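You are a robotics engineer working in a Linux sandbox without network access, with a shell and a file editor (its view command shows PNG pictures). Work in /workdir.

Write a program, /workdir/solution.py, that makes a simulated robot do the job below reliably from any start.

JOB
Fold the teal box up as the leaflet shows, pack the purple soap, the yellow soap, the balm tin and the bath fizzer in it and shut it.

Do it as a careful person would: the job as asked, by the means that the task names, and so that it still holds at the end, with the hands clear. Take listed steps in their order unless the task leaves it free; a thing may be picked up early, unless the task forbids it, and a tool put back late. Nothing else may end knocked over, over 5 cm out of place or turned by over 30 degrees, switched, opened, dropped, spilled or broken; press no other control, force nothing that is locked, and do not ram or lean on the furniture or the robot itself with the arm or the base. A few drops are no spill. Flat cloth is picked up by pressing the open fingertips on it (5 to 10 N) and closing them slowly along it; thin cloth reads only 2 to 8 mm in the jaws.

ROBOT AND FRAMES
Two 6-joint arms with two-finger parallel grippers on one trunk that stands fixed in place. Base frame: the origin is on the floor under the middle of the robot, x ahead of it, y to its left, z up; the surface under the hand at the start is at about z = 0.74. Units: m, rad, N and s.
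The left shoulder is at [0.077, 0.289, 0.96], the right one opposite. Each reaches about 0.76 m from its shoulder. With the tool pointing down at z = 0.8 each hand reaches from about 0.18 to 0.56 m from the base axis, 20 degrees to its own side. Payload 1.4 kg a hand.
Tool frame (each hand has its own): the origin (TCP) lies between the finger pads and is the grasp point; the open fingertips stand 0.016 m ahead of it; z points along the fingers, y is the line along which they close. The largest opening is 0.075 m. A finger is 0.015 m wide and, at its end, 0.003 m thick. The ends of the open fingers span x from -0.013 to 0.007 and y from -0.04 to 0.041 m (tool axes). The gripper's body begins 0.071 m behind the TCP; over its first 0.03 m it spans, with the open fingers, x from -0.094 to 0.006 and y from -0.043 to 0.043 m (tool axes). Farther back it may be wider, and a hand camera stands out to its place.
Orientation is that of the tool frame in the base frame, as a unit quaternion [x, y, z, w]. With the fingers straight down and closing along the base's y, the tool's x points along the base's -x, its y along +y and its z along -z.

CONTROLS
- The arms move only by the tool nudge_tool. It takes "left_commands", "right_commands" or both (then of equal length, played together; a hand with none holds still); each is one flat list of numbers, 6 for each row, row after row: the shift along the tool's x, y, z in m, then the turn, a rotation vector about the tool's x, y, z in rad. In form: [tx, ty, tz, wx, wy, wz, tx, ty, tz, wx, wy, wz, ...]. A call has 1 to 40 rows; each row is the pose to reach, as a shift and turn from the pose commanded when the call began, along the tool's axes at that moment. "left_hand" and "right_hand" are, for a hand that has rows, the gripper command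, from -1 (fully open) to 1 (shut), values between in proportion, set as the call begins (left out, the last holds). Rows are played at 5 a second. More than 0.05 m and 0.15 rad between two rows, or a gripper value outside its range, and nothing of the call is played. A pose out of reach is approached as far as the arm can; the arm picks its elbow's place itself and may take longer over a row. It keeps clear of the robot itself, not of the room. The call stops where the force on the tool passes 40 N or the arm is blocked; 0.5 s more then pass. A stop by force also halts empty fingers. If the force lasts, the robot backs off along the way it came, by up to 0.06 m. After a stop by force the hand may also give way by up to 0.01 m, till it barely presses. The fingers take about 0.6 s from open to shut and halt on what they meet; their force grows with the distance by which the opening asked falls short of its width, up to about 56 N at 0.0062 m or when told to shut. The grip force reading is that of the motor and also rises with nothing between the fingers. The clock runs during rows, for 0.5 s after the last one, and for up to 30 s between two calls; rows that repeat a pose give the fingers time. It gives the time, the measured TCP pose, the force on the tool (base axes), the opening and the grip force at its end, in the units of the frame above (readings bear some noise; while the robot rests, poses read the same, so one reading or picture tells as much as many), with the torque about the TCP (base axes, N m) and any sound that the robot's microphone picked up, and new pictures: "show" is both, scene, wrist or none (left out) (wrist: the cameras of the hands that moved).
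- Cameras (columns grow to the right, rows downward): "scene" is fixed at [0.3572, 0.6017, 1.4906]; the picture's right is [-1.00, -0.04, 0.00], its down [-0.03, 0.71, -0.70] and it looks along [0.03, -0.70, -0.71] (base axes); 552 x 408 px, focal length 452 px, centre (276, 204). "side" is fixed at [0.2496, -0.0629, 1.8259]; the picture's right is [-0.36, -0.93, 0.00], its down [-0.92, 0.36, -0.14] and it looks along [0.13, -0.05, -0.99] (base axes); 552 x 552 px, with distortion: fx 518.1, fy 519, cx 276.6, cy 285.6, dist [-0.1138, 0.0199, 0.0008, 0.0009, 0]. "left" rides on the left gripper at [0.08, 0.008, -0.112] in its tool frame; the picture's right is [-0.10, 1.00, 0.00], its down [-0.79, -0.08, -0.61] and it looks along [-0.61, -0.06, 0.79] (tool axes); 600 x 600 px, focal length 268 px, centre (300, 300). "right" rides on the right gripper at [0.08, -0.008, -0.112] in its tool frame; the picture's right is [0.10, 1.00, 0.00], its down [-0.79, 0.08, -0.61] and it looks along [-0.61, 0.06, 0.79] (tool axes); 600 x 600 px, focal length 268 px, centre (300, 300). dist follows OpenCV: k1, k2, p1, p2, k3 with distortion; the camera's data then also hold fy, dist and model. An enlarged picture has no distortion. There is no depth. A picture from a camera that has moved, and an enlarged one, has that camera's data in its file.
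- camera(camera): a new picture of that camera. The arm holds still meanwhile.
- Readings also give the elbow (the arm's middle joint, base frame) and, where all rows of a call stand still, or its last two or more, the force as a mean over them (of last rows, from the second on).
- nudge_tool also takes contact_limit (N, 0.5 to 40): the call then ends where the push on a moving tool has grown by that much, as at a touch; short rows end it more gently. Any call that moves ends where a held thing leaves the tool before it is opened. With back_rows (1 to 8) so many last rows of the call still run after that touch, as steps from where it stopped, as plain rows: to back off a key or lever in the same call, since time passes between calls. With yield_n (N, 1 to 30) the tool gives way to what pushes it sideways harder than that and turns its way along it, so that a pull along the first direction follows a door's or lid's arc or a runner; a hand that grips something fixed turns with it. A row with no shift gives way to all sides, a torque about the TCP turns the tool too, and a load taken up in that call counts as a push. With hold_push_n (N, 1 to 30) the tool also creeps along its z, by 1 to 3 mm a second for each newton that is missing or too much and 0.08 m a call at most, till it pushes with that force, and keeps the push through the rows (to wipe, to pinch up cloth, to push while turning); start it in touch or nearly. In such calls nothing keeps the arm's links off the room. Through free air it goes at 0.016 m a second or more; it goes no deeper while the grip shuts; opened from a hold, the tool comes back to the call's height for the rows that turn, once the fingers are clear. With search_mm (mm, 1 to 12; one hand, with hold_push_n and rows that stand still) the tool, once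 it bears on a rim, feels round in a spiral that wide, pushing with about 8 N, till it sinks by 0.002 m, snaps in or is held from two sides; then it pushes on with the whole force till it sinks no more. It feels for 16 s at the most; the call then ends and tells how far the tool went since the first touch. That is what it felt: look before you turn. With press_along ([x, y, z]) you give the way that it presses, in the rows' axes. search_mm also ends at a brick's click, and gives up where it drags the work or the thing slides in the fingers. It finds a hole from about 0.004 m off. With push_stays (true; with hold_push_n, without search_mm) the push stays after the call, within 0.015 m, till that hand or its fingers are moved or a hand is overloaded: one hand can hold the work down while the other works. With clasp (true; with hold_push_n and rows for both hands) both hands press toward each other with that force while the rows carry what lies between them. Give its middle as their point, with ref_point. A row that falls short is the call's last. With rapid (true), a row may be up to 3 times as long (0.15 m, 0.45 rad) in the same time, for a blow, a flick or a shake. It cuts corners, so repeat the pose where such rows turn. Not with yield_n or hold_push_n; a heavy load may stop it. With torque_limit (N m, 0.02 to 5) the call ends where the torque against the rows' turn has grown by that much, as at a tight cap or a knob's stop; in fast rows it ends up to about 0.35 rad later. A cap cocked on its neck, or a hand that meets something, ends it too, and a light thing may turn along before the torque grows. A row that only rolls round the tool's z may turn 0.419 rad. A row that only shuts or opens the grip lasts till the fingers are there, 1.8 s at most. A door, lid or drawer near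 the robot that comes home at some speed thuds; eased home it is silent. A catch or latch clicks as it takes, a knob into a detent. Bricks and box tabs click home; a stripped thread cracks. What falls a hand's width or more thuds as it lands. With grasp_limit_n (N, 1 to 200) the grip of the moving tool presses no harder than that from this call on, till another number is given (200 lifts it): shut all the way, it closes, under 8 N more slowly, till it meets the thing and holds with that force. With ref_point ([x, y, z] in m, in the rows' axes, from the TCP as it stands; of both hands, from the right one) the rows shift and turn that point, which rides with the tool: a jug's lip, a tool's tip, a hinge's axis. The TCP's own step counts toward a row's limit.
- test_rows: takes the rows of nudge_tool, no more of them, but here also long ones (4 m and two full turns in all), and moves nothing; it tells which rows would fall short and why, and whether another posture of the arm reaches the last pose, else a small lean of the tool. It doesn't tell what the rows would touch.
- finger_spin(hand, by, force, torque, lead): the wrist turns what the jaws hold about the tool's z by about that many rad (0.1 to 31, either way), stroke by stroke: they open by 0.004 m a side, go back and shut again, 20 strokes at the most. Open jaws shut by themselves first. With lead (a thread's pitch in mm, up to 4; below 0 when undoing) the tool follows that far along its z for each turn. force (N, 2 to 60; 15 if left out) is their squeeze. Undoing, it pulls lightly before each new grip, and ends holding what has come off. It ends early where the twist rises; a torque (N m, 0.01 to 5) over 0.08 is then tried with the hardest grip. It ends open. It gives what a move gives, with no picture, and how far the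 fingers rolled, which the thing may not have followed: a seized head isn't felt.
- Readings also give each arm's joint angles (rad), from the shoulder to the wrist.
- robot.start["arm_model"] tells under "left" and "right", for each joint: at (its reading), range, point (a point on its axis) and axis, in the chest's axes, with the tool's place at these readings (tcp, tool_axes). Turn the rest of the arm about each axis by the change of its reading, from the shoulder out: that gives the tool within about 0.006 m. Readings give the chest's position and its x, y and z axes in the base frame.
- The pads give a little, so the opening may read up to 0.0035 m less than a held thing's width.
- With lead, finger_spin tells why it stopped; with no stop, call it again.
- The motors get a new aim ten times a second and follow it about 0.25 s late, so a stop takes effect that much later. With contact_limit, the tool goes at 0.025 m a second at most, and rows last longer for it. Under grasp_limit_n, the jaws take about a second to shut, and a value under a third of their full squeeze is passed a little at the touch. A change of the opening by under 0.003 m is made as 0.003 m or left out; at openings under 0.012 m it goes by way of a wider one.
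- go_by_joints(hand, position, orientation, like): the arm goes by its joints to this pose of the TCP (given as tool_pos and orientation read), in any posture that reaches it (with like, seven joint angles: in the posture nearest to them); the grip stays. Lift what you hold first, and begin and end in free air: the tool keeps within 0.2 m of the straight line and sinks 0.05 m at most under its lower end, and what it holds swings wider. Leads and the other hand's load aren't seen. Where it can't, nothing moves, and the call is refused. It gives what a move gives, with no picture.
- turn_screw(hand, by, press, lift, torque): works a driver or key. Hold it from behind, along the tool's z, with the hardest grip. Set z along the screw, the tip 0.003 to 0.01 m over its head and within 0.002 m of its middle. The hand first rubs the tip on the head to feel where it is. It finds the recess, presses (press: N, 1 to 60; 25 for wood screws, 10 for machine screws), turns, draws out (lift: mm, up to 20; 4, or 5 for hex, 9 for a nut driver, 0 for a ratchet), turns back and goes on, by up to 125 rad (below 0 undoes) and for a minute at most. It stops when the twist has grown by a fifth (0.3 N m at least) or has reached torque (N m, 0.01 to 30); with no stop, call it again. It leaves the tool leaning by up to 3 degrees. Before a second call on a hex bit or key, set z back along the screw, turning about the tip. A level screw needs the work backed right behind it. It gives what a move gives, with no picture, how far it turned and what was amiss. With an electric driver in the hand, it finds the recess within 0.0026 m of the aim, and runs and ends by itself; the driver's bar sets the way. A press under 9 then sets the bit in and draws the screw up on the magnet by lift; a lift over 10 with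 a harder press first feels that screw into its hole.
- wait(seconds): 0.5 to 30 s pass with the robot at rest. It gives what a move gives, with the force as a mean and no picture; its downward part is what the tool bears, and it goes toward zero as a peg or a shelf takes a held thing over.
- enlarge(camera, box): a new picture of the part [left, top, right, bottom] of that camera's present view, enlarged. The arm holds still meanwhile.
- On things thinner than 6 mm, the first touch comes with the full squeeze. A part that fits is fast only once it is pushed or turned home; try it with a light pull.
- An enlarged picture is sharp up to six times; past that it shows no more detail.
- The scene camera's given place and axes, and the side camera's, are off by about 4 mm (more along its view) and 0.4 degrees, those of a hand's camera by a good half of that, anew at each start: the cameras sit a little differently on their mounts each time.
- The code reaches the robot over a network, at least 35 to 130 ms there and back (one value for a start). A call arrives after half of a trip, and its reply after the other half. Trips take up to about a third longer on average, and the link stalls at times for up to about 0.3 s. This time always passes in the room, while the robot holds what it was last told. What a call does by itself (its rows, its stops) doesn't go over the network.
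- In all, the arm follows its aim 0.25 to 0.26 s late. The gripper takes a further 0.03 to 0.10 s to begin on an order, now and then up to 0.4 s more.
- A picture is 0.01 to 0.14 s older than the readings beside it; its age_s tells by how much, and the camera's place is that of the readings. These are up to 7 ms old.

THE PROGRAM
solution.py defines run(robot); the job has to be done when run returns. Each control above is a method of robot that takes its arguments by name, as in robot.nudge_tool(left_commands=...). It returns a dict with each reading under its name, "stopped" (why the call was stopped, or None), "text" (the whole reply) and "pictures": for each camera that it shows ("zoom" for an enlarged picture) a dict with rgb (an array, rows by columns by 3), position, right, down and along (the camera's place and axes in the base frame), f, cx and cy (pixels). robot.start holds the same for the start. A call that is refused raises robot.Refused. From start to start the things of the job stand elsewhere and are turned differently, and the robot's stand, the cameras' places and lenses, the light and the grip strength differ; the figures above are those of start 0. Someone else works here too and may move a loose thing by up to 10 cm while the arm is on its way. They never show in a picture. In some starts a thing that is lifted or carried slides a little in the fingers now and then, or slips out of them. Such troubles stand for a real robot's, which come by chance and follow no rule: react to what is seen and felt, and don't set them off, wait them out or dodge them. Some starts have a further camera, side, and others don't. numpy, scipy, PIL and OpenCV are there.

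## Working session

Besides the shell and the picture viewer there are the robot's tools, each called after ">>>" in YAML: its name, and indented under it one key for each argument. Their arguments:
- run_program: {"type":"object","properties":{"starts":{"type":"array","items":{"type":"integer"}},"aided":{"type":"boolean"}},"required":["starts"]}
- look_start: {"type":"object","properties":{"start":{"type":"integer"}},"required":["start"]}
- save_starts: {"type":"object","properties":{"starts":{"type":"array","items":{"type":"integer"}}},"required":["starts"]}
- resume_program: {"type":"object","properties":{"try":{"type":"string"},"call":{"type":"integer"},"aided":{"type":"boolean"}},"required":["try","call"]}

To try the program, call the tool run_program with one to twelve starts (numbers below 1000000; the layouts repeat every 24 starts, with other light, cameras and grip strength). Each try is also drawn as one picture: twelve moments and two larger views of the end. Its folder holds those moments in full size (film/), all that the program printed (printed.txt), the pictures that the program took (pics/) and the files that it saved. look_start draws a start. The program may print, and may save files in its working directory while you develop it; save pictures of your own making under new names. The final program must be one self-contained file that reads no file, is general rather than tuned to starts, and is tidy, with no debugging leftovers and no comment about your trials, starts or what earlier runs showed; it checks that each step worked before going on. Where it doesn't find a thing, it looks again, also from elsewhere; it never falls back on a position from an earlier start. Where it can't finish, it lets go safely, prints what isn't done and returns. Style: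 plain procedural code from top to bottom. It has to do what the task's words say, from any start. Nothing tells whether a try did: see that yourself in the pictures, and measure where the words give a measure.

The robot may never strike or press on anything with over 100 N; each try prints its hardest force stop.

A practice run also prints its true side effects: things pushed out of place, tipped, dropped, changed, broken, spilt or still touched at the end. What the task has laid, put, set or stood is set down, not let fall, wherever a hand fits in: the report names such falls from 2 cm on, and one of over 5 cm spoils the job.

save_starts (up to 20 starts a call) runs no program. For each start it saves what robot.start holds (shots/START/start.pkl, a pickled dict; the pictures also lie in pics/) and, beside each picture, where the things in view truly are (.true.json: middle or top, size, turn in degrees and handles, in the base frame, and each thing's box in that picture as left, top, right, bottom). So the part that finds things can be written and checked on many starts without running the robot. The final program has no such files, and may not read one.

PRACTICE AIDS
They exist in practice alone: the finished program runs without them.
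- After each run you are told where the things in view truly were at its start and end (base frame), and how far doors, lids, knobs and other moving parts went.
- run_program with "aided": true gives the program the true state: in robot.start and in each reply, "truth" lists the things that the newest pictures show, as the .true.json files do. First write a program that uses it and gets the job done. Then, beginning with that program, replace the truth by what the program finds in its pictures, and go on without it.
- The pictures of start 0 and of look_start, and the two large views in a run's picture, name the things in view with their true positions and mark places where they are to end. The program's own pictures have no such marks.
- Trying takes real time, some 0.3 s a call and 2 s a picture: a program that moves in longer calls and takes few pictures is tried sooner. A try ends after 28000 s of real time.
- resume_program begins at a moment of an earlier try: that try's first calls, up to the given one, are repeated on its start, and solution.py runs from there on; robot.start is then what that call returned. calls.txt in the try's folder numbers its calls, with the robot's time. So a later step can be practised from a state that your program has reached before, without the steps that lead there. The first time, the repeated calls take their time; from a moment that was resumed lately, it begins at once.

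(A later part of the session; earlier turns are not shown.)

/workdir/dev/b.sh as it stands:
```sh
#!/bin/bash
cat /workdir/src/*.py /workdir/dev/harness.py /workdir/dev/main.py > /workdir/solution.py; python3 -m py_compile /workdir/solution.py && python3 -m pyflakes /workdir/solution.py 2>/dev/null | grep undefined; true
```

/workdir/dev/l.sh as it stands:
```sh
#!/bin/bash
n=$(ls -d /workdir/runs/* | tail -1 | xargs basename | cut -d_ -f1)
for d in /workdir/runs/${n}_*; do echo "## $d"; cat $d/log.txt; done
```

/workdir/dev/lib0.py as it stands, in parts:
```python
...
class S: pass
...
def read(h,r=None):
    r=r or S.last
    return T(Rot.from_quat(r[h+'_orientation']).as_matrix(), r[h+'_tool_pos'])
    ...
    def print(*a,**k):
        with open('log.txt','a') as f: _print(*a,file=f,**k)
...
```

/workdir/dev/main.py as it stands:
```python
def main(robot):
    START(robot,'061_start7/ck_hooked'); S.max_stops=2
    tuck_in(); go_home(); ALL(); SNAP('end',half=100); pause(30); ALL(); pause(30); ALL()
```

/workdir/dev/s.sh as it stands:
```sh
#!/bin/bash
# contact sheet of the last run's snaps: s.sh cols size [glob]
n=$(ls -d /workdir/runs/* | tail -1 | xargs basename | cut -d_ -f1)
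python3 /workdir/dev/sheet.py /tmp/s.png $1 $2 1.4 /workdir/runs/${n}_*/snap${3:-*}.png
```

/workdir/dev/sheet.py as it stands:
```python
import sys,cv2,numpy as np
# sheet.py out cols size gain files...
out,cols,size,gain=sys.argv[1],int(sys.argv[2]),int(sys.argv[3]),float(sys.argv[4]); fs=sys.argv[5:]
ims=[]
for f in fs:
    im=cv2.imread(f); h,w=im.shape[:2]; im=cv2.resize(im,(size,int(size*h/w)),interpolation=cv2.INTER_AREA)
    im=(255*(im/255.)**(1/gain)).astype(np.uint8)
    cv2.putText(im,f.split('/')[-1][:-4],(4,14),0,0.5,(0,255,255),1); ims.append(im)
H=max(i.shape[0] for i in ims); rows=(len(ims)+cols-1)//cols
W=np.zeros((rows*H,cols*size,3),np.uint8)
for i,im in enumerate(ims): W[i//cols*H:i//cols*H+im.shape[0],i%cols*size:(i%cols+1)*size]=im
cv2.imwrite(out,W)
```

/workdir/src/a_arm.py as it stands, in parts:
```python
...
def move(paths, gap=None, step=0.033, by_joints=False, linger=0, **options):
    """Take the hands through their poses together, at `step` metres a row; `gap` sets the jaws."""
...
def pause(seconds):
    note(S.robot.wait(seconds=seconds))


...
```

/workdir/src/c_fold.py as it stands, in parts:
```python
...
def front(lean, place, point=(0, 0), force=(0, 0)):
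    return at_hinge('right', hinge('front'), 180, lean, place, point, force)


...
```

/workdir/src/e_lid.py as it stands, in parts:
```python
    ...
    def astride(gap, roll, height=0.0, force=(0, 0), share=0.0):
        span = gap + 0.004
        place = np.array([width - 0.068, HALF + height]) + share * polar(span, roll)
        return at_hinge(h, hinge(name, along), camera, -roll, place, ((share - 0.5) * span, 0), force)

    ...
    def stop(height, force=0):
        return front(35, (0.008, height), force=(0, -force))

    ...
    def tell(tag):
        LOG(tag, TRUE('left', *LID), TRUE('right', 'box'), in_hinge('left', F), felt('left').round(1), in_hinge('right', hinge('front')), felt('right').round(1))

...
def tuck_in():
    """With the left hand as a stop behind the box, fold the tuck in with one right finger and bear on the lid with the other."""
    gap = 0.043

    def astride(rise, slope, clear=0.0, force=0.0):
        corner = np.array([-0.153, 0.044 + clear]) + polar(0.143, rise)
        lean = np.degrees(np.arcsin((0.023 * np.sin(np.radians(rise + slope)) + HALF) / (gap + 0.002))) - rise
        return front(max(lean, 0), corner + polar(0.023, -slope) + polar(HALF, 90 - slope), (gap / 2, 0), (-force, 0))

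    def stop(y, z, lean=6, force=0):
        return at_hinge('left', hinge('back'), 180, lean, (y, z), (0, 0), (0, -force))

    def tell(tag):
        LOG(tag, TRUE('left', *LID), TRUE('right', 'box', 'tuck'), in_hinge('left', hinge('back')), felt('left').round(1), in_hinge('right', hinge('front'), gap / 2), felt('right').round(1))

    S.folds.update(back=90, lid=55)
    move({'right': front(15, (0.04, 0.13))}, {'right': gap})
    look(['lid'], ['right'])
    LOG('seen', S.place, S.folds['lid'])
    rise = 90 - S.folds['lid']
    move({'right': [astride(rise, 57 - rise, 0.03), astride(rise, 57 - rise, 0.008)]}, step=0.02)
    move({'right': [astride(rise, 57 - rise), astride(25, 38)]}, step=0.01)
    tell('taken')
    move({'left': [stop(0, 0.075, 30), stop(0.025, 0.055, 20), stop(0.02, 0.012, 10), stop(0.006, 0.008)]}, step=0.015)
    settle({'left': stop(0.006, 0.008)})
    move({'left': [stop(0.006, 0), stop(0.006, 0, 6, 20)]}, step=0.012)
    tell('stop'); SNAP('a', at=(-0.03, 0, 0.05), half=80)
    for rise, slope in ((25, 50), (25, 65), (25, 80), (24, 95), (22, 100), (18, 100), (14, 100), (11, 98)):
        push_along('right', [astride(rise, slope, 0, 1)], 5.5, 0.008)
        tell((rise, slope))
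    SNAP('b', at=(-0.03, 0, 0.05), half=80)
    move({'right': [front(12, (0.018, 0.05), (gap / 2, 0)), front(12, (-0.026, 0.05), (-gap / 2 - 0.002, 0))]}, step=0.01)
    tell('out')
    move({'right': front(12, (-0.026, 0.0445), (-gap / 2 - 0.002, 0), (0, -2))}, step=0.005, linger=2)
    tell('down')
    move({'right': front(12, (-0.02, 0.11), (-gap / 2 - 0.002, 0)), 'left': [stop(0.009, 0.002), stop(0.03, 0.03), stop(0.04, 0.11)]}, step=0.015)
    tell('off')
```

>>> resume_program:
  try: "061_start7"
  call: 674
  aided: true

```text
start 7: the program ran to its end; ended at 855 s after 25 calls; force stops 0; side effects: gift box flap is still touched; gift box back is still touched; picture: runs/065_start7/film.png
truly, at the start (base frame, m): teal box middle [0.338, -0.02, 0.741], turned -121.0 degrees; purple soap middle [0.295, 0.186, 0.751], turned -87.0 degrees; teal box inside top [0.339, -0.021, 0.743], turned -121.0 degrees; yellow soap middle [0.467, -0.314, 0.751], turned 113.0 degrees; balm tin middle [0.441, 0.221, 0.75], turned -100.0 degrees; bath fizzer middle [0.371, -0.275, 0.752], turned 64.0 degrees; teal box wall top middle [0.232, 0.043, 0.741], turned to -0.0 degrees (shut 90.0, open 0.0); teal box front wall middle [0.253, 0.031, 0.741], turned to -0.0 degrees (shut 90.0, open 0.0); teal box inner wall middle [0.211, 0.056, 0.741], turned to 0.0 degrees (shut 90.0, open 0.0); teal box left front ear middle [0.31, 0.128, 0.741], turned to -0.0 degrees (shut 90.0, open 0.0); teal box left side middle [0.396, 0.077, 0.741], turned to 0.0 degrees (shut 90.0, open 0.0); teal box right front ear middle [0.193, -0.065, 0.741], turned to -0.0 degrees (shut 90.0, open 0.0); teal box right side middle [0.279, -0.117, 0.741], turned to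 0.0 degrees (shut 90.0, open 0.0); teal box right back ear middle [0.363, -0.167, 0.741], turned to 0.0 degrees (shut 90.0, open 0.0); teal box back wall middle [0.422, -0.071, 0.741], turned to -0.0 degrees (shut 90.0, open 0.0); teal box left back ear middle [0.479, 0.026, 0.741], turned to 0.0 degrees (shut 90.0, open 0.0)
truly, at the end (base frame, m): teal box middle [0.377, -0.065, 0.741], turned 1.0 degrees; purple soap middle [0.339, -0.032, 0.754], turned 2.0 degrees; teal box inside top [0.377, -0.063, 0.743], turned 1.0 degrees; yellow soap middle [0.416, -0.083, 0.754], turned -178.0 degrees; bath fizzer middle [0.338, -0.087, 0.755], turned 59.0 degrees; teal box back wall middle [0.376, 0.011, 0.763], turned to 90.3 degrees (shut 90.0, open 0.0); teal box lid flap middle [0.378, -0.122, 0.829], turned to 102.0 degrees (shut 90.0, open 0.0); teal box lid middle [0.377, -0.053, 0.815], turned to 64.5 degrees (shut 90.0, open 0.0); teal box left back ear middle [0.309, 0.007, 0.763], turned to 89.7 degrees (shut 90.0, open 0.0); teal box wall top middle [0.379, -0.139, 0.785], turned to 88.2 degrees (shut 90.0, open 0.0); teal box inner wall middle [0.378, -0.135, 0.764], turned to 90.9 degrees (shut 90.0, open 0.0); teal box front wall middle [0.379, -0.142, 0.763], turned to 89.3 degrees (shut 90.0, open 0.0); teal box left lid wing middle [0.29, -0.064, 0.802], turned to 88.7 degrees (shut 90.0, open 0.0); teal box right lid wing middle [0.464, -0.061, 0.802], turned to 90.8 degrees (shut 90.0, open 0.0); teal box left front ear middle [0.314, -0.14, 0.763], turned to 89.5 degrees (shut 90.0, open 0.0); teal box left side middle [0.285, -0.067, 0.763], turned to 89.1 degrees (shut 90.0, open 0.0)
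truly, parts that move: teal box wall top turns from 90 (shut) to 0 (open) degrees: -0 at the start, -0 to 88.2 on the way, 88.2 at the end; teal box front wall turns from 90 (shut) to 0 (open) degrees: -0 at the start, -0 to 89.3 on the way, 89.3 at the end; teal box inner wall turns from 90 (shut) to 0 (open) degrees: 0 at the start, 0 to 90.9 on the way, 90.9 at the end; teal box left front ear turns from 90 (shut) to 0 (open) degrees: -0 at the start, -0 to 89.5 on the way, 89.5 at the end; teal box left side turns from 90 (shut) to 0 (open) degrees: 0 at the start, 0 to 89.1 on the way, 89.1 at the end; teal box right front ear turns from 90 (shut) to 0 (open) degrees: -0 at the start, -0 to -0 on the way, -0 at the end; teal box right side turns from 90 (shut) to 0 (open) degrees: 0 at the start, 0 to 89.1 on the way, 89.1 at the end; teal box right back ear turns from 90 (shut) to 0 (open) degrees: 0 at the start, 0 to 0 on the way, 0 at the end
```

```bash
cd /workdir; dev/l.sh; dev/s.sh 2 600
```

```text
## /workdir/runs/065_start7
838 seen [ 0.3764 -0.0654  1.5764] 55.179
842 taken bw=90.6 lid=64.6 tuck=57.4 lw=88.7 rw=90.8 box=[0.377, -0.065, 0.741] tuck=57.4 [-0.0381  0.0677] [ 0.1 -0.5 -1.3] [-0.0027  0.0909] [0.1 0.1 0.1]
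849 stop bw=90.6 lid=64.5 tuck=57.5 lw=88.7 rw=90.8 box=[0.377, -0.065, 0.741] tuck=57.5 [ 0.0096 -0.0025] [ -0.1   0.4 -18.8] [-0.0024  0.0917] [-0.   0.1 -0.3]
850 (25, 50) bw=90.3 lid=65.4 tuck=63.4 lw=88.7 rw=90.8 box=[0.377, -0.065, 0.741] tuck=63.4 [ 0.0097 -0.0025] [ -0.1   0.4 -18.8] [-0.0049  0.0882] [ 0.2  1.6 -0.9]
852 (25, 65) bw=90.3 lid=64.9 tuck=80.1 lw=88.7 rw=90.8 box=[0.377, -0.065, 0.741] tuck=80.1 [ 0.0098 -0.0025] [ -0.1   0.4 -18.8] [-0.0106  0.0856] [ 0.2  3.  -1.4]
853 (25, 80) bw=90.3 lid=65.5 tuck=101.0 lw=88.7 rw=90.8 box=[0.377, -0.065, 0.741] tuck=101.0 [ 0.0098 -0.0025] [ -0.1   0.4 -18.8] [-0.0183  0.0826] [ 0.2  4.  -1.4]
854 (24, 95) bw=90.3 lid=64.5 tuck=101.7 lw=88.7 rw=90.8 box=[0.377, -0.065, 0.741] tuck=101.8 [ 0.0098 -0.0025] [ -0.2   0.4 -18.8] [-0.0206  0.0844] [ 0.2  5.3 -4. ]
854 !!STOP 699 None ['roached as far as the arm can: row 1 (row 1: the arm would meet the other arm; short by 0.007 m and 0.017 rad)']
855 =100); pause(30); ALL(); pause(30); ALL()
    ~~~~~~~^^
  File "solution.py", line 1372, in tuck_in
    push_along('right', [astride(rise, slope, 0, 1)], 5.5, 0.008)
    ~~~~~~~~~~^^^^^^^^^^^^^^^^^^^^^^^^^^^^^^^^^^^^^^^^^^^^^^^^^^^
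  File "solution.py", line 237, in push_along
    move({h: pressing(h, M, force * min(1, most / (np.linalg.norm(force) + 1e-6)))}, step=step)
    ~~~~^^^^^^^^^^^^^^^^^^^^^^^^^^^^^^^^^^^^^^^^^^^^^^^^^^^^^^^^^^^^^^^^^^^^^^^^^^^^^^^^^^^^^^^
  File "solution.py", line 217, in move
    play_rows({h: r + r[-1:] * linger for h, r in rows.items()}, gap, options)
    ~~~~~~~~~^^^^^^^^^^^^^^^^^^^^^^^^^^^^^^^^^^^^^^^^^^^^^^^^^^^^^^^^^^^^^^^^^
  File "solution.py", line 1439, in play_rows
    _play(rows, gap, options)
    ~~~~~^^^^^^^^^^^^^^^^^^^^
  File "solution.py", line 199, in play_rows
    raise Failed('a move was cut short')
<run_path>.Failed: a move was cut short
```

View /tmp/s.png

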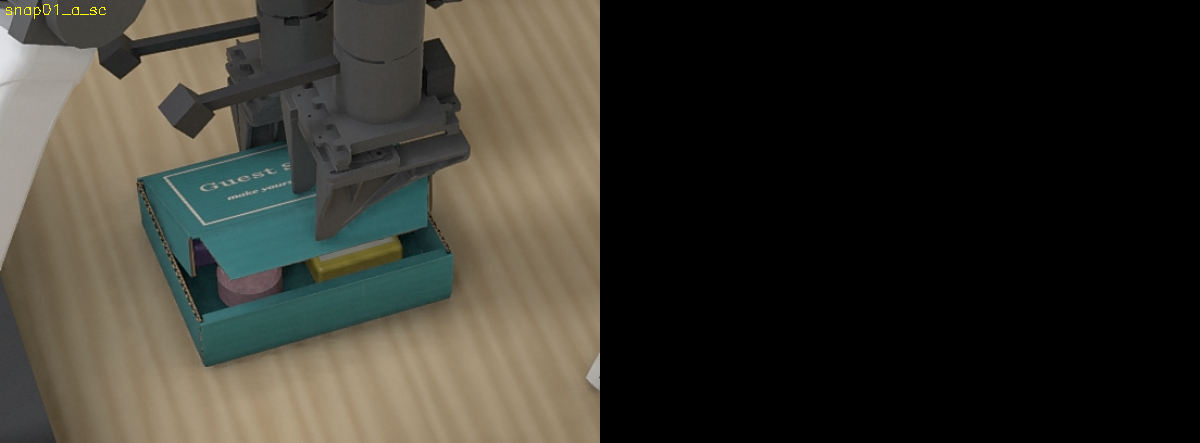

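```bash
cd /workdir; python3 - <<'EOF'
s=open('src/e_lid.py').read()
s=s.replace("gap = 0.043","gap = 0.034")
s=s.replace("def stop(y, z, lean=6, force=0):","def stop(y, z, lean=8, force=0):").replace("stop(0.006, 0, 6, 20)","stop(0.006, 0, 8, 20)")
s=s.replace("""((25, 50), (25, 65), (25, 80), (24, 95), (22, 100), (18, 100), (14, 100), (11, 98))""","""((25, 50), (25, 65), (24, 80), (22, 92), (19, 98), (16, 100), (13, 100), (11, 98))""")
open('src/e_lid.py','w').write(s)
EOF
dev/b.sh
```

```text
(no output)
```

>>> resume_program:
  try: "061_start7"
  call: 674
  aided: true

```text
start 7: the program ran to its end; ended at 859 s after 30 calls; force stops 0; side effects: gift box lid is still touched; gift box flap is still touched; picture: runs/066_start7/film.png
truly, at the start (base frame, m): teal box middle [0.338, -0.02, 0.741], turned -121.0 degrees; purple soap middle [0.295, 0.186, 0.751], turned -87.0 degrees; teal box inside top [0.339, -0.021, 0.743], turned -121.0 degrees; yellow soap middle [0.467, -0.314, 0.751], turned 113.0 degrees; balm tin middle [0.441, 0.221, 0.75], turned -100.0 degrees; bath fizzer middle [0.371, -0.275, 0.752], turned 64.0 degrees; teal box wall top middle [0.232, 0.043, 0.741], turned to -0.0 degrees (shut 90.0, open 0.0); teal box front wall middle [0.253, 0.031, 0.741], turned to -0.0 degrees (shut 90.0, open 0.0); teal box inner wall middle [0.211, 0.056, 0.741], turned to 0.0 degrees (shut 90.0, open 0.0); teal box left front ear middle [0.31, 0.128, 0.741], turned to -0.0 degrees (shut 90.0, open 0.0); teal box left side middle [0.396, 0.077, 0.741], turned to 0.0 degrees (shut 90.0, open 0.0); teal box right front ear middle [0.193, -0.065, 0.741], turned to -0.0 degrees (shut 90.0, open 0.0); teal box right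 side middle [0.279, -0.117, 0.741], turned to 0.0 degrees (shut 90.0, open 0.0); teal box right back ear middle [0.363, -0.167, 0.741], turned to 0.0 degrees (shut 90.0, open 0.0); teal box back wall middle [0.422, -0.071, 0.741], turned to -0.0 degrees (shut 90.0, open 0.0); teal box left back ear middle [0.479, 0.026, 0.741], turned to 0.0 degrees (shut 90.0, open 0.0)
truly, at the end (base frame, m): teal box middle [0.377, -0.065, 0.741], turned 1.0 degrees; purple soap middle [0.339, -0.032, 0.754], turned 2.0 degrees; yellow soap middle [0.416, -0.083, 0.754], turned -178.0 degrees; bath fizzer middle [0.338, -0.087, 0.755], turned 59.0 degrees; teal box back wall middle [0.376, 0.012, 0.763], turned to 89.1 degrees (shut 90.0, open 0.0); teal box lid flap middle [0.378, -0.125, 0.799], turned to 108.6 degrees (shut 90.0, open 0.0); teal box wall top middle [0.379, -0.138, 0.785], turned to 88.2 degrees (shut 90.0, open 0.0); teal box front wall middle [0.379, -0.142, 0.763], turned to 89.3 degrees (shut 90.0, open 0.0); teal box lid middle [0.377, -0.058, 0.8], turned to 78.1 degrees (shut 90.0, open 0.0); teal box left back ear middle [0.309, 0.007, 0.763], turned to 89.5 degrees (shut 90.0, open 0.0); teal box left front ear middle [0.314, -0.139, 0.763], turned to 89.5 degrees (shut 90.0, open 0.0); teal box left lid wing middle [0.29, -0.065, 0.785], turned to 88.7 degrees (shut 90.0, open 0.0); teal box right lid wing middle [0.464, -0.062, 0.785], turned to 90.8 degrees (shut 90.0, open 0.0); teal box left side middle [0.285, -0.066, 0.763], turned to 89.1 degrees (shut 90.0, open 0.0); teal box right side middle [0.469, -0.063, 0.763], turned to 89.1 degrees (shut 90.0, open 0.0); leaflet middle [0.684, -0.419, 0.873], turned -73.0 degrees
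truly, parts that move: teal box wall top turns from 90 (shut) to 0 (open) degrees: -0 at the start, -0 to 88.2 on the way, 88.2 at the end; teal box front wall turns from 90 (shut) to 0 (open) degrees: -0 at the start, -0 to 89.3 on the way, 89.3 at the end; teal box inner wall turns from 90 (shut) to 0 (open) degrees: 0 at the start, 0 to 0 on the way, 0 at the end; teal box left front ear turns from 90 (shut) to 0 (open) degrees: -0 at the start, -0 to 89.5 on the way, 89.5 at the end; teal box left side turns from 90 (shut) to 0 (open) degrees: 0 at the start, 0 to 89.1 on the way, 89.1 at the end; teal box right front ear turns from 90 (shut) to 0 (open) degrees: -0 at the start, -0 to -0 on the way, -0 at the end; teal box right side turns from 90 (shut) to 0 (open) degrees: 0 at the start, 0 to 89.1 on the way, 89.1 at the end; teal box right back ear turns from 90 (shut) to 0 (open) degrees: 0 at the start, 0 to 0 on the way, 0 at the end
```

```bash
cd /workdir; dev/l.sh; dev/s.sh 3 500
```

```text
## /workdir/runs/066_start7
838 seen [ 0.3763 -0.0652  1.5771] 55.247
843 taken bw=90.6 lid=64.8 tuck=56.6 lw=88.7 rw=90.8 box=[0.377, -0.065, 0.741] tuck=56.6 [-0.0384  0.0678] [ 0.1 -0.5 -1.3] [-0.0032  0.0915] [ 0.2  0.1 -0.2]
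848 stop bw=90.5 lid=64.8 tuck=56.6 lw=88.7 rw=90.8 box=[0.377, -0.065, 0.741] tuck=56.6 [ 0.0095 -0.003 ] [ -0.2   0.5 -18.7] [-0.0031  0.0915] [ 0.2  0.2 -0.3]
850 (25, 50) bw=89.0 lid=66.7 tuck=64.1 lw=88.7 rw=90.8 box=[0.377, -0.065, 0.741] tuck=64.1 [ 0.0096 -0.0031] [ -0.2   0.6 -18.6] [-0.0064  0.0879] [ 0.3  1.3 -0.6]
852 (25, 65) bw=89.0 lid=66.1 tuck=77.3 lw=88.7 rw=90.8 box=[0.377, -0.065, 0.741] tuck=77.3 [ 0.0096 -0.0031] [ -0.2   0.6 -18.6] [-0.011   0.0857] [ 0.2  2.7 -0.9]
853 (24, 80) bw=89.0 lid=67.6 tuck=93.4 lw=88.7 rw=90.8 box=[0.377, -0.065, 0.741] tuck=93.4 [ 0.0096 -0.0031] [ -0.2   0.6 -18.6] [-0.0158  0.0806] [ 0.3  3.9 -1.6]
854 (22, 92) bw=89.0 lid=68.8 tuck=110.1 lw=88.7 rw=90.8 box=[0.377, -0.065, 0.741] tuck=110.1 [ 0.0096 -0.0031] [ -0.2   0.5 -18.7] [-0.0215  0.0759] [ 0.5  4.5 -1.8]
856 (19, 98) bw=89.0 lid=71.7 tuck=111.6 lw=88.7 rw=90.8 box=[0.377, -0.065, 0.741] tuck=111.6 [ 0.0096 -0.0031] [ -0.2   0.5 -18.7] [-0.0224  0.0687] [ 0.7  4.8 -1.6]
857 (16, 100) bw=89.0 lid=75.4 tuck=111.7 lw=88.7 rw=90.8 box=[0.377, -0.065, 0.741] tuck=111.7 [ 0.0096 -0.0031] [ -0.2   0.5 -18.7] [-0.021   0.0603] [ 0.7  4.7 -1. ]
857 !!STOP 704 stopped in row 3 (right hand): the held thing left the tool; the commanded pose is now the measured one []
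859 =100); pause(30); ALL(); pause(30); ALL()
    ~~~~~~~^^
  File "solution.py", line 1372, in tuck_in
    push_along('right', [astride(rise, slope, 0, 1)], 5.5, 0.008)
    ~~~~~~~~~~^^^^^^^^^^^^^^^^^^^^^^^^^^^^^^^^^^^^^^^^^^^^^^^^^^^
  File "solution.py", line 237, in push_along
    move({h: pressing(h, M, force * min(1, most / (np.linalg.norm(force) + 1e-6)))}, step=step)
    ~~~~^^^^^^^^^^^^^^^^^^^^^^^^^^^^^^^^^^^^^^^^^^^^^^^^^^^^^^^^^^^^^^^^^^^^^^^^^^^^^^^^^^^^^^^
  File "solution.py", line 217, in move
    play_rows({h: r + r[-1:] * linger for h, r in rows.items()}, gap, options)
    ~~~~~~~~~^^^^^^^^^^^^^^^^^^^^^^^^^^^^^^^^^^^^^^^^^^^^^^^^^^^^^^^^^^^^^^^^^
  File "solution.py", line 1439, in play_rows
    _play(rows, gap, options)
    ~~~~~^^^^^^^^^^^^^^^^^^^^
  File "solution.py", line 199, in play_rows
    raise Failed('a move was cut short')
<run_path>.Failed: a move was cut short
```

View /tmp/s.png

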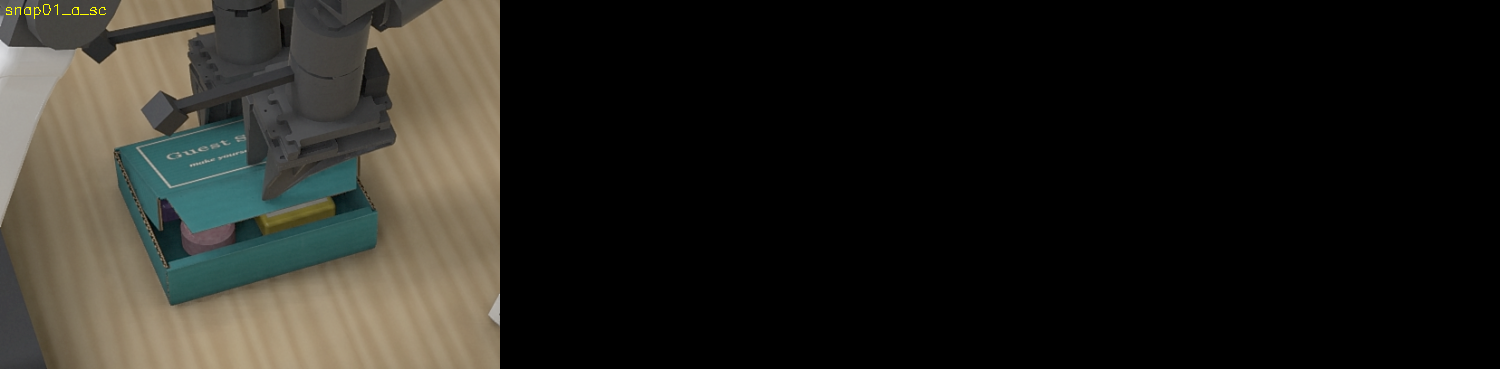

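```bash
cd /workdir; python3 - <<'EOF'
s=open('src/e_lid.py').read()
s=s.replace("return front(max(lean, 0), corner","return front(lean + 9, corner")
s=s.replace("move({'right': [astride(rise, 57 - rise), astride(25, 38)]}, step=0.01)","move({'right': [astride(rise, 60 - rise), astride(26, 42, 0, 0.5)]}, step=0.01)")
s=s.replace("""((25, 50), (25, 65), (24, 80), (22, 92), (19, 98), (16, 100), (13, 100), (11, 98))""","""((25, 52), (25, 66), (24, 80), (22, 92), (19, 98), (16, 100), (13, 100), (12, 98))""")
s=s.replace("""    move({'right': [front(12, (0.018, 0.05), (gap / 2, 0)), front(12, (-0.026, 0.05), (-gap / 2 - 0.002, 0))]}, step=0.01)
    tell('out')
""","""    move({'right': front(32, (0.012, 0.056), (gap / 2, 0))}, step=0.01)
    tell('out'); pause(3); tell('out')
    move({'right': [front(12, (-0.026, 0.072), (-gap / 2 - 0.002, 0)), front(12, (-0.026, 0.05), (-gap / 2 - 0.002, 0))]}, step=0.01)
""")
open('src/e_lid.py','w').write(s)
EOF
dev/b.sh
```

```text
(no output)
```

>>> resume_program:
  try: "061_start7"
  call: 674
  aided: true

```text
start 7: the program ran to its end; ended at 939 s after 62 calls; force stops 0; side effects: none; picture: runs/067_start7/film.png
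truly, at the start (base frame, m): teal box middle [0.338, -0.02, 0.741], turned -121.0 degrees; purple soap middle [0.295, 0.186, 0.751], turned -87.0 degrees; teal box inside top [0.339, -0.021, 0.743], turned -121.0 degrees; yellow soap middle [0.467, -0.314, 0.751], turned 113.0 degrees; balm tin middle [0.441, 0.221, 0.75], turned -100.0 degrees; bath fizzer middle [0.371, -0.275, 0.752], turned 64.0 degrees; teal box wall top middle [0.232, 0.043, 0.741], turned to -0.0 degrees (shut 90.0, open 0.0); teal box front wall middle [0.253, 0.031, 0.741], turned to -0.0 degrees (shut 90.0, open 0.0); teal box inner wall middle [0.211, 0.056, 0.741], turned to 0.0 degrees (shut 90.0, open 0.0); teal box left front ear middle [0.31, 0.128, 0.741], turned to -0.0 degrees (shut 90.0, open 0.0); teal box left side middle [0.396, 0.077, 0.741], turned to 0.0 degrees (shut 90.0, open 0.0); teal box right front ear middle [0.193, -0.065, 0.741], turned to -0.0 degrees (shut 90.0, open 0.0); teal box right side middle [0.279, -0.117, 0.741], turned to 0.0 degrees (shut 90.0, open 0.0); teal box right back ear middle [0.363, -0.167, 0.741], turned to 0.0 degrees (shut 90.0, open 0.0); teal box back wall middle [0.422, -0.071, 0.741], turned to -0.0 degrees (shut 90.0, open 0.0); teal box left back ear middle [0.479, 0.026, 0.741], turned to 0.0 degrees (shut 90.0, open 0.0)
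truly, at the end (base frame, m): teal box middle [0.377, -0.065, 0.741], turned 1.0 degrees; teal box inside top [0.377, -0.064, 0.743], turned 1.0 degrees; teal box wall top middle [0.379, -0.139, 0.785], turned to 88.2 degrees (shut 90.0, open 0.0); teal box left lid wing middle [0.29, -0.064, 0.767], turned to 88.7 degrees (shut 90.0, open 0.0); teal box lid middle [0.377, -0.059, 0.783], turned to 92.0 degrees (shut 90.0, open 0.0); teal box lid flap middle [0.378, -0.131, 0.765], turned to 87.9 degrees (shut 90.0, open 0.0); teal box left side middle [0.286, -0.067, 0.763], turned to 89.1 degrees (shut 90.0, open 0.0); teal box inner wall middle [0.379, -0.135, 0.764], turned to 90.9 degrees (shut 90.0, open 0.0); teal box front wall middle [0.379, -0.142, 0.763], turned to 89.3 degrees (shut 90.0, open 0.0); teal box left back ear middle [0.309, 0.007, 0.763], turned to 89.4 degrees (shut 90.0, open 0.0); teal box back wall middle [0.376, 0.012, 0.763], turned to 88.8 degrees (shut 90.0, open 0.0); teal box right lid wing middle [0.464, -0.061, 0.767], turned to 90.8 degrees (shut 90.0, open 0.0); teal box right side middle [0.469, -0.064, 0.763], turned to 89.1 degrees (shut 90.0, open 0.0)
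truly, parts that move: teal box wall top turns from 90 (shut) to 0 (open) degrees: -0 at the start, -0 to 88.2 on the way, 88.2 at the end; teal box front wall turns from 90 (shut) to 0 (open) degrees: -0 at the start, -0 to 89.3 on the way, 89.3 at the end; teal box inner wall turns from 90 (shut) to 0 (open) degrees: 0 at the start, 0 to 90.9 on the way, 90.9 at the end; teal box left front ear turns from 90 (shut) to 0 (open) degrees: -0 at the start, -0 to 89.5 on the way, 89.5 at the end; teal box left side turns from 90 (shut) to 0 (open) degrees: 0 at the start, 0 to 89.1 on the way, 89.1 at the end; teal box right front ear turns from 90 (shut) to 0 (open) degrees: -0 at the start, -0 to -0 on the way, -0 at the end; teal box right side turns from 90 (shut) to 0 (open) degrees: 0 at the start, 0 to 89.1 on the way, 89.1 at the end; teal box right back ear turns from 90 (shut) to 0 (open) degrees: 0 at the start, 0 to 0 on the way, 0 at the end
```

```bash
cd /workdir; dev/l.sh; dev/s.sh 3 500
```

```text
## /workdir/runs/067_start7
838 seen [ 0.3763 -0.0653  1.5766] 55.122
843 taken bw=90.6 lid=64.7 tuck=57.7 lw=88.7 rw=90.8 box=[0.377, -0.065, 0.741] tuck=57.7 [-0.0382  0.0679] [ 0.1 -0.6 -1.4] [-0.0059  0.0929] [ 0.1  0.5 -0.4]
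848 stop bw=90.5 lid=64.7 tuck=57.9 lw=88.7 rw=90.8 box=[0.377, -0.065, 0.741] tuck=57.9 [ 0.009  -0.0025] [ -0.1   0.4 -18.9] [-0.0057  0.0924] [-0.1  0.4 -0.3]
850 (25, 52) bw=89.4 lid=66.2 tuck=62.8 lw=88.7 rw=90.8 box=[0.377, -0.065, 0.741] tuck=62.8 [ 0.009  -0.0025] [ -0.1   0.4 -18.9] [-0.0085  0.0895] [ 0.2  1.6 -1.1]
851 (25, 66) bw=89.4 lid=67.2 tuck=79.9 lw=88.7 rw=90.8 box=[0.377, -0.065, 0.741] tuck=79.9 [ 0.0091 -0.0025] [ -0.1   0.4 -18.9] [-0.0116  0.0829] [ 0.3  2.6 -0.7]
853 (24, 80) bw=89.4 lid=66.7 tuck=96.7 lw=88.7 rw=90.8 box=[0.377, -0.065, 0.741] tuck=96.7 [ 0.0091 -0.0025] [ -0.1   0.4 -18.9] [-0.0173  0.0812] [ 0.4  3.5 -1.2]
854 (22, 92) bw=89.3 lid=68.8 tuck=106.8 lw=88.7 rw=90.8 box=[0.377, -0.065, 0.741] tuck=106.9 [ 0.0091 -0.0025] [ -0.1   0.4 -18.9] [-0.0201  0.0758] [ 0.6  4.5 -1.8]
855 (19, 98) bw=89.3 lid=72.5 tuck=109.3 lw=88.7 rw=90.8 box=[0.377, -0.065, 0.741] tuck=109.3 [ 0.0091 -0.0025] [ -0.1   0.4 -18.9] [-0.0207  0.0666] [ 0.7  4.6 -0.6]
857 (16, 100) bw=89.3 lid=74.5 tuck=109.8 lw=88.7 rw=90.8 box=[0.377, -0.065, 0.741] tuck=109.8 [ 0.0091 -0.0025] [ -0.1   0.4 -18.9] [-0.02    0.0617] [ 0.9  5.  -0.1]
858 (13, 100) bw=89.3 lid=76.7 tuck=110.9 lw=88.7 rw=90.8 box=[0.377, -0.065, 0.741] tuck=110.9 [ 0.0091 -0.0025] [ -0.1   0.4 -18.9] [-0.0196  0.0561] [ 1.2  5.1 -0.3]
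860 (12, 98) bw=89.3 lid=77.6 tuck=111.5 lw=88.7 rw=90.8 box=[0.377, -0.065, 0.741] tuck=111.5 [ 0.0091 -0.0025] [ -0.1   0.4 -18.9] [-0.0196  0.054 ] [1.3 4.6 0.2]
862 out bw=89.1 lid=78.1 tuck=94.3 lw=88.7 rw=90.8 box=[0.377, -0.065, 0.741] tuck=94.3 [ 0.009  -0.0025] [ -0.2   0.5 -18.9] [0.0105 0.0564] [-0.3 -0.7 -0. ]
866 out bw=89.0 lid=78.1 tuck=94.3 lw=88.7 rw=90.8 box=[0.377, -0.065, 0.741] tuck=94.3 [ 0.009  -0.0025] [ -0.2   0.5 -18.9] [0.0105 0.0563] [-0.3 -0.7 -0. ]
871 down bw=88.8 lid=92.0 tuck=88.0 lw=88.7 rw=90.8 box=[0.377, -0.065, 0.741] tuck=88.0 [ 0.009  -0.0025] [ -0.2   0.5 -18.9] [0.0095 0.0349] [ 0.  -0.4 -1. ]
875 off bw=88.8 lid=92.0 tuck=87.9 lw=88.7 rw=90.8 box=[0.377, -0.065, 0.741] tuck=87.9 [0.041  0.1097] [ 0.  -0.1  0.1] [0.0161 0.101 ] [0.  0.  0.5]
877  bw=88.8 fw=89.3 iw=90.9 lbe=89.4 lfe=89.5 ls=89.1 lw=88.7 lid=92.0 rs=89.1 rw=90.8 tuck=87.9 wt=88.2 [[0.377, -0.065, 0.741], 1.0, 0]
908  bw=88.8 fw=89.3 iw=90.9 lbe=89.4 ls=89.1 lw=88.7 lid=92.0 rs=89.1 rw=90.8 tuck=87.9 wt=88.2 [[0.377, -0.065, 0.741], 1.0, 0]
939  bw=88.8 fw=89.3 iw=90.9 lbe=89.4 ls=89.1 lw=88.7 lid=92.0 rs=89.1 rw=90.8 tuck=87.9 wt=88.2 [[0.377, -0.065, 0.741], 1.0, 0]
```

View /tmp/s.png

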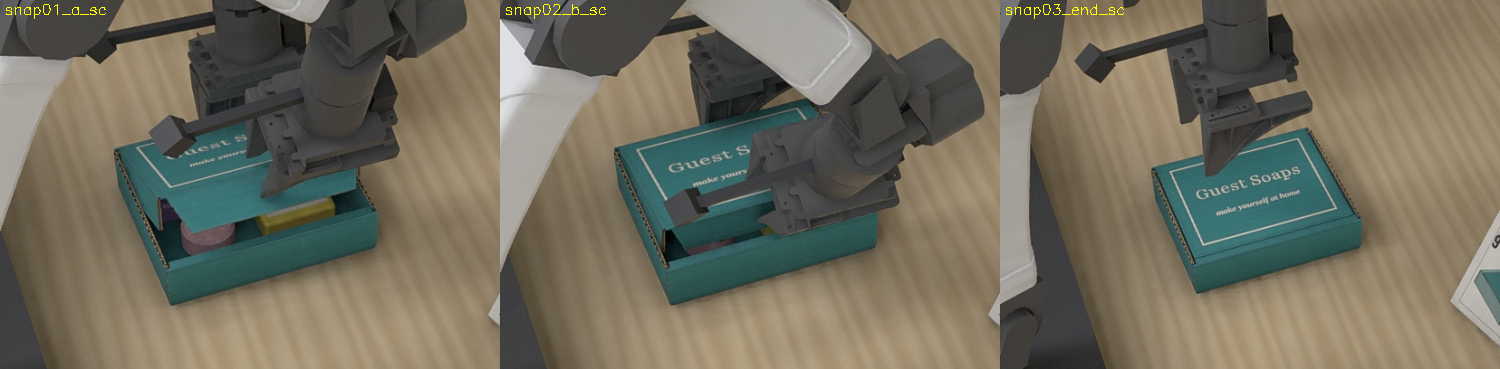

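```bash
cd /workdir; cp -r src /tmp/src_bak2; for r in 053 054 055 056 057; do echo "#### $r"; awk '/^def main/,0' runs/${r}_start7/solution.py; done; grep -h '!!' runs/05[4-7]*/log.txt | head -20; python3 - <<'EOF'
import json,glob
for s in range(12):
    d={}
    for f in glob.glob(f'/workdir/shots/{s}/pics/*.true.json'):
        j=json.load(open(f)); 
        for t in (j if isinstance(j,list) else j.get('things',j.get('truth',[]))):
            if t['name'] in('purple soap','yellow soap','balm tin','bath fizzer','teal box','leaflet'): d[t['name']]=t
    print(s,{k.split()[0]:(v['centre'][0],v['centre'][1])+((v['yaw'],) if k=='teal box' else ()) for k,v in sorted(d.items())})
EOF
```

```text
#### 053
def main(robot):
    START(robot,'047_start7/ck_out'); S.max_stops=3; S.things={}
    S.folds.update({'left side':89,'right side':89,'left front ear':90,'right front ear':90})
    grip_wall('right','front',0.0,180,15)
    move({'right':shifted(aimed('right'),[0.002,-0.05,0])},step=0.015,linger=2); S.place=S.place+[0,-0.045,0]
    let_go('right'); go_home(); look(); LOG(S.place); CHECK('shifted')
    for name,w,al,cam,hold,lean,far in (('right wing',0.034,-0.21,90,(0.16,0.06,Rx(25)@Rz(90)@DOWN),10,160),('left wing',0.034,0.21,90,(0.155,-0.06,Rx(33)@Rz(90)@DOWN),6,160),('tuck',0.035,0,180,(0.165,0,Rx(25)@DOWN),14,165)):
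        crease2('left',name,w,al,cam)
        fold_over2('left',name,w,al,cam,holder_at(*hold),4,lean,far)
        CHECK(name.replace(' ',''))
    go_home(); ALL(); SNAP('end',at=(0.1,0,0.03),half=120); CHECK('flaps')
#### 054
def main(robot):
    START(robot,'053_start7/ck_shifted'); S.max_stops=3
    for name,w,al,cam,hold,lean,far in (('right wing',0.034,-0.21,270,(0.15,0.055,Rx(28)@Rz(120)@DOWN),14,160),('left wing',0.034,0.22,90,(0.155,-0.06,Rx(28)@Rz(30)@DOWN),14,160),('tuck',0.035,0,180,(0.165,0,Rx(25)@DOWN),14,165)):
        move({'left':pose(Rz(cam-180)@DOWN,(0.38,0.18,0.9))},by_joints=True)
        crease2('left',name,w,al,cam)
        fold_over2('left',name,w,al,cam,holder_at(*hold),4,lean,far)
        CHECK(name.replace(' ',''))
    go_home(); ALL(); SNAP('end',at=(0.1,0,0.03),half=120); CHECK('flaps')
#### 055
def main(robot):
    START(robot,'053_start7/ck_shifted'); S.max_stops=3
    for name,w,al,cam,hold,lean,far in (('right wing',0.034,-0.21,270,(0.15,0.055,Rx(28)@Rz(120)@DOWN),14,160),('left wing',0.034,0.22,90,(0.155,-0.06,Rx(28)@Rz(30)@DOWN),14,160),('tuck',0.035,0,180,(0.165,0,Rx(25)@DOWN),14,165)):
        move({'left':pose(Rz(cam-180)@DOWN,(0.38,0.18,0.9))},by_joints=True)
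        crease2('left',name,w,al,cam)
        fold_over2('left',name,w,al,cam,holder_at(*hold),4,lean,far)
        CHECK(name.replace(' ',''))
    go_home(); ALL(); SNAP('end',at=(0.1,0,0.03),half=120); CHECK('flaps')
#### 056
def main(robot):
    START(robot,'055_start7/ck_rightwing'); S.max_stops=3
    for name,w,al,cam,hold,lean,far in (('left wing',0.034,0.22,90,(0.155,-0.06,Rx(28)@Rz(30)@DOWN),14,160),('tuck',0.035,0,180,(0.165,0,Rx(25)@DOWN),14,172)):
        move({'right':aside('right')},by_joints=True)
        crease2('left',name,w,al,cam)
        fold_over2('left',name,w,al,cam,holder_at(*hold),4,lean,far)
        CHECK(name.replace(' ',''))
    go_home(); ALL(); SNAP('end',at=(0.1,0,0.03),half=120); look(['tuck']); CHECK('flaps')
    crease_lid(); ALL(); SNAP('lid',at=(0.1,0,0.03),half=120); CHECK('lid')
#### 057
def main(robot):
    START(robot,'055_start7/ck_rightwing'); S.max_stops=3
    for name,w,al,cam,hold,lean,far in (('left wing',0.034,0.22,90,(0.155,-0.06,Rx(28)@Rz(30)@DOWN),14,160),('tuck',0.035,0,180,(0.165,0,Rx(25)@DOWN),14,172)):
        move({'right':aside('right')},by_joints=True)
        crease2('left',name,w,al,cam)
        fold_over2('left',name,w,al,cam,holder_at(*hold),4,lean,far)
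        CHECK(name.replace(' ',''))
    go_home(); ALL(); SNAP('end',at=(0.1,0,0.03),half=120); look(['tuck']); CHECK('flaps')
    crease_lid(); ALL(); SNAP('lid',at=(0.1,0,0.03),half=120); CHECK('lid')
637 !!LOOK True 0.996 [66] call 499
668 !!LOOK False 0 [101, 94] call 529
637 !!LOOK True 0.994 [69] call 499
668 !!STOP 531 None ['ached as far as the arm can: row 12 (row 12: the arm would meet the other arm; short by 0.005 m and 0.087 rad)']
783 !!LOOK True 0.97 [332, 238] call 631
802 !!STOP 642 None ['pproached as far as the arm can: row 2 (row 2: the arm would meet the other arm; short by 0.004 m and 0.0 rad)']
786 !!LOOK True 0.965 [335, 307] call 639
820 !!STOP 668 None ['roached as far as the arm can: row 4 (row 4: the arm would meet the other arm; short by 0.004 m and 0.017 rad)']
0 {'balm': (0.245, 0.231), 'bath': (0.486, -0.266), 'purple': (0.426, 0.179), 'teal': (0.394, 0.01, -111.0), 'yellow': (0.253, -0.265)}
1 {'balm': (0.338, 0.294), 'bath': (0.62, -0.145), 'purple': (0.517, 0.274), 'teal': (0.417, 0.082, -86.0), 'yellow': (0.409, -0.383)}
2 {'balm': (0.493, 0.247), 'bath': (0.365, -0.213), 'purple': (0.291, 0.367), 'teal': (0.337, 0.037, -92.0), 'yellow': (0.244, -0.247)}
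3 {'balm': (0.271, 0.351), 'bath': (0.502, -0.255), 'purple': (0.44, 0.322), 'teal': (0.385, 0.051, -48.0), 'yellow': (0.382, -0.248)}
4 {'balm': (0.615, 0.089), 'bath': (0.488, -0.423), 'purple': (0.367, 0.288), 'teal': (0.456, -0.064, -102.0), 'yellow': (0.516, -0.263)}
5 {'balm': (0.509, 0.145), 'bath': (0.232, -0.254), 'purple': (0.261, 0.307), 'teal': (0.311, 0.036, -113.0), 'yellow': (0.245, -0.38)}
6 {'balm': (0.595, 0.199), 'bath': (0.31, -0.252), 'purple': (0.405, 0.209), 'teal': (0.436, -0.015, -96.0), 'yellow': (0.422, -0.248)}
7 {'balm': (0.441, 0.221), 'bath': (0.371, -0.275), 'purple': (0.295, 0.186), 'teal': (0.338, -0.02, -121.0), 'yellow': (0.467, -0.314)}
8 {'balm': (0.337, 0.262), 'bath': (0.252, -0.205), 'purple': (0.28, 0.381), 'teal': (0.383, 0.05, -90.0), 'yellow': (0.314, -0.124)}
9 {'balm': (0.311, 0.23), 'bath': (0.491, -0.164), 'purple': (0.293, 0.328), 'teal': (0.341, 0.027, -99.0), 'yellow': (0.368, -0.214)}
10 {'balm': (0.377, 0.331), 'bath': (0.49, -0.114), 'purple': (0.534, 0.324), 'teal': (0.43, 0.084, -94.0), 'yellow': (0.508, -0.258)}
11 {'balm': (0.326, 0.269), 'bath': (0.43, -0.182), 'purple': (0.366, 0.385), 'teal': (0.41, 0.029, -126.0), 'yellow': (0.262, -0.207)}
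```

```bash
cd /workdir; cat runs/035_start7/log.txt | cut -c1-220 | tail -75; grep -h -i 'click' runs/04*/log.txt | head
```

```text
192 up ls=44.5 [0.0288 0.0215] [ 0.2 -4.9  1.3]
193 up ls=65.1 [0.0169 0.0301] [ 0.7 -5.8 -0.3]
194 up ls=86.8 [0.0027 0.0307] [ 0.9 -5.9 -1.6]
195 up ls=106.7 [-0.0081  0.0297] [ 1.1 -5.4 -1.9]
196 up ls=119.4 [-0.0149  0.0275] [ 1.4 -5.1 -2.4]
197 up ls=132.7 [-0.0207  0.0234] [ 1.6 -4.6 -2.7]
198 up ls=134.5 [-0.0213  0.0223] [ 1.7 -4.4 -3.7]
210 set left side 79.137 [ 0.4055  0.0648 -0.1118] ls=79.6
217 up rs=25.9 [0.0323 0.0137] [-0.7  2.6  1.5]
218 up rs=36.7 [0.0278 0.021 ] [-1.4  2.6  2.3]
220 up rs=49.1 [0.0208 0.0282] [-1.9  3.7  0.9]
221 up rs=62.0 [0.0126 0.0316] [-1.3  6.3 -2. ]
222 up rs=86.0 [-0.004   0.0279] [-0.8  6.2 -1.8]
223 up rs=109.1 [-0.0146  0.0269] [ 0.1  5.9 -2. ]
224 up rs=128.0 [-0.0216  0.0236] [ 0.8  5.1 -1.8]
225 up rs=131.6 [-0.0241  0.0228] [ 1.8  4.7 -2.4]
237 set right side 82.78 [ 0.4051  0.0683 -0.1078] rs=77.7
237  lbe=-0.8 lfe=-0.8 ls=79.6 rs=77.7 [[0.41, 0.068, 0.742], -96.0, 0]
237 == checkpoint sides call 173
247 (25, 2.5) lbe=43.9 ls=79.6 [-0.6 -1.1  0.8]
249 (55, 1) lbe=66.2 ls=79.7 [-1.5  0.3  0.7]
251 (100, 1) lbe=124.3 ls=82.4 [-1.6  0.6  0.4]
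252 (130, 1) lbe=148.1 ls=75.6 [-0.3  0.4  0. ]
259 set left back ear lbe=85.7 ls=73.2
268 (25, 2.5) lfe=31.5 ls=81.7 [-0.2  0.2  2.3]
269 (55, 1) lfe=45.2 ls=82.9 [ 0.2 -0.4  0.9]
271 (100, 1) lfe=98.8 ls=86.5 [ 1.1 -0.3 -0.3]
272 (145, 1) lfe=147.4 ls=73.4 [0.8 0.1 0.1]
280 set left front ear lfe=85.3 ls=73.3
295 (25, 2.5) rbe=47.5 rs=79.6 [-0.1  1.2 -0.2]
296 (55, 1) rbe=67.1 rs=79.5 [-0.8  0.3 -0. ]
299 (100, 1) rbe=129.9 rs=82.7 [-0.8 -0.1 -0. ]
300 (130, 1) rbe=151.1 rs=72.8 [-0.3 -0.6  0.3]
307 set right back ear rbe=87.6 rs=71.2
316 (25, 2.5) rfe=37.3 rs=81.6 [0.1 1.  0.2]
317 (55, 1) rfe=43.4 rs=83.8 [ 0.8  0.2 -0.1]
319 (100, 1) rfe=106.9 rs=86.3 [0.8 0.1 0.2]
321 (145, 1) rfe=148.5 rs=73.2 [ 0.7 -0.6 -0.2]
328 set right front ear rfe=85.9 rs=73.2
335  lbe=85.7 lfe=85.3 ls=73.3 rbe=87.6 rfe=85.9 rs=73.2 [[0.41, 0.068, 0.742], -96.0, 0]
335 == checkpoint ears call 237
343 gripped 0.003
343 !!LIMIT right joint 3 8.7 call 241 turn_box
350 !!LIMIT right joint 3 8.7 call 242 let_go
352 !!LIMIT right joint 4 12.3 call 243 rise
353 !!LIMIT right joint 4 10.3 call 246 go_home
358  lbe=85.6 lfe=85.2 rbe=87.5 rfe=85.8 [[0.335, 0.009, 0.742], -3.0, 0]
373 10 fw=9.4 wt=0.1 [-1.  -0.6  2.8] [  0.4   0.2 -18.6]
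374 20 fw=19.9 wt=0.2 [-0.7 -1.5  2.8] [  0.4   0.2 -18.6]
375 28 fw=27.7 wt=0.2 [-0.5 -2.5  2. ] [  0.4   0.2 -18.6]
376 36 fw=34.3 wt=0.2 [-0.7 -3.2  2.3] [  0.4   0.2 -18.6]
386 front 11.88 [0.3341 0.0055 1.5098] fw=11.5
391  fw=11.5 lbe=85.6 lfe=84.7 rbe=87.5 rfe=85.3 [[0.335, 0.007, 0.742], -3.0, 0]
391 == checkpoint front call 276
398 under fw=11.5 wt=0.2 iw=0.0 [0.0796 0.0021]
400 lifted fw=43.4 wt=7.0 iw=5.3 [0.035  0.0338]
402 gripped 0.003 fw=49.3 wt=3.8 iw=2.1 [0.0281 0.036 ]
404 22 fw=50.0 wt=10.9 iw=7.6 [0.0285 0.0369] [-0.1  0.1 -1.3]
406 10 fw=48.2 wt=21.5 iw=10.9 [0.0301 0.0364] [-0.3 -1.5 -2.3]
408 0 fw=43.5 wt=36.5 iw=11.2 [0.0326 0.035 ] [-0.3 -2.2 -1.7]
409 -10 fw=43.6 wt=46.3 iw=11.2 [0.0314 0.0358] [-0.3 -1.4 -1. ]
414 free fw=25.1 wt=21.2 iw=1.4
414  fw=25.1 iw=1.4 lbe=85.6 lfe=84.7 ls=78.1 rbe=87.5 rfe=85.3 rs=75.1 wt=21.2 [[0.335, 0.007, 0.741], -3.0, 0]
414 == checkpoint top call 302
417 (0.06, 0.05) fw=27.9 wt=28.7 iw=3.9 ls=78.1 rs=75.1 lfe=84.7 rfe=85.3 [0.0624 0.0492] [-0.1  1.8 -1.3]
419 (0.025, 0.066) fw=53.9 wt=34.4 iw=5.3 ls=78.1 rs=75.1 lfe=84.7 rfe=85.3 [0.0243 0.0678] [-0.   2.1 -0.7]
420 (-0.005, 0.069) fw=81.9 wt=33.1 iw=5.4 ls=77.9 rs=75.1 lfe=87.4 rfe=87.0 [-0.0103  0.0725] [-0.2  1.6 -0. ]
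421 (-0.022, 0.066) fw=92.9 wt=36.9 iw=6.3 ls=77.8 rs=76.0 lfe=103.1 rfe=101.2 [-0.0262  0.0678] [-0.1  1.6 -2.1]
423 (-0.031, 0.056) fw=93.8 wt=50.2 iw=11.0 ls=77.6 rs=77.3 lfe=108.0 rfe=108.4 [-0.0326  0.059 ] [ 0.3  1.  -5.9]
425 (-0.034, 0.044) fw=93.5 wt=59.3 iw=14.6 ls=80.2 rs=80.2 lfe=112.5 rfe=112.7 [-0.0344  0.0524] [  0.5  -0.4 -11.3]
426 (-0.034, 0.036) fw=93.1 wt=60.6 iw=20.4 ls=81.8 rs=81.8 lfe=113.5 rfe=113.7 [-0.0345  0.0488] [  0.8  -2.2 -17.1]
428 (-0.033, 0.03) fw=91.6 wt=71.1 iw=24.3 ls=87.9 rs=87.9 lfe=113.7 rfe=114.0 [-0.0324  0.0417] [  0.7  -4.7 -19.8]
429 (-0.028, 0.022) fw=91.6 wt=72.1 iw=24.3 ls=88.5 rs=88.5 lfe=113.8 rfe=114.1 [-0.0322  0.0412] [  1.   -4.6 -19.1]
433 pinched 0.013 fw=90.3 wt=71.3 iw=97.5 ls=87.8 rs=87.8 [-0.0065  0.0332] []
435 opened fw=87.2 wt=62.7 iw=80.8 ls=86.2 rs=86.2
481 !! heard: click, click
501 ['heard: click, click']
```

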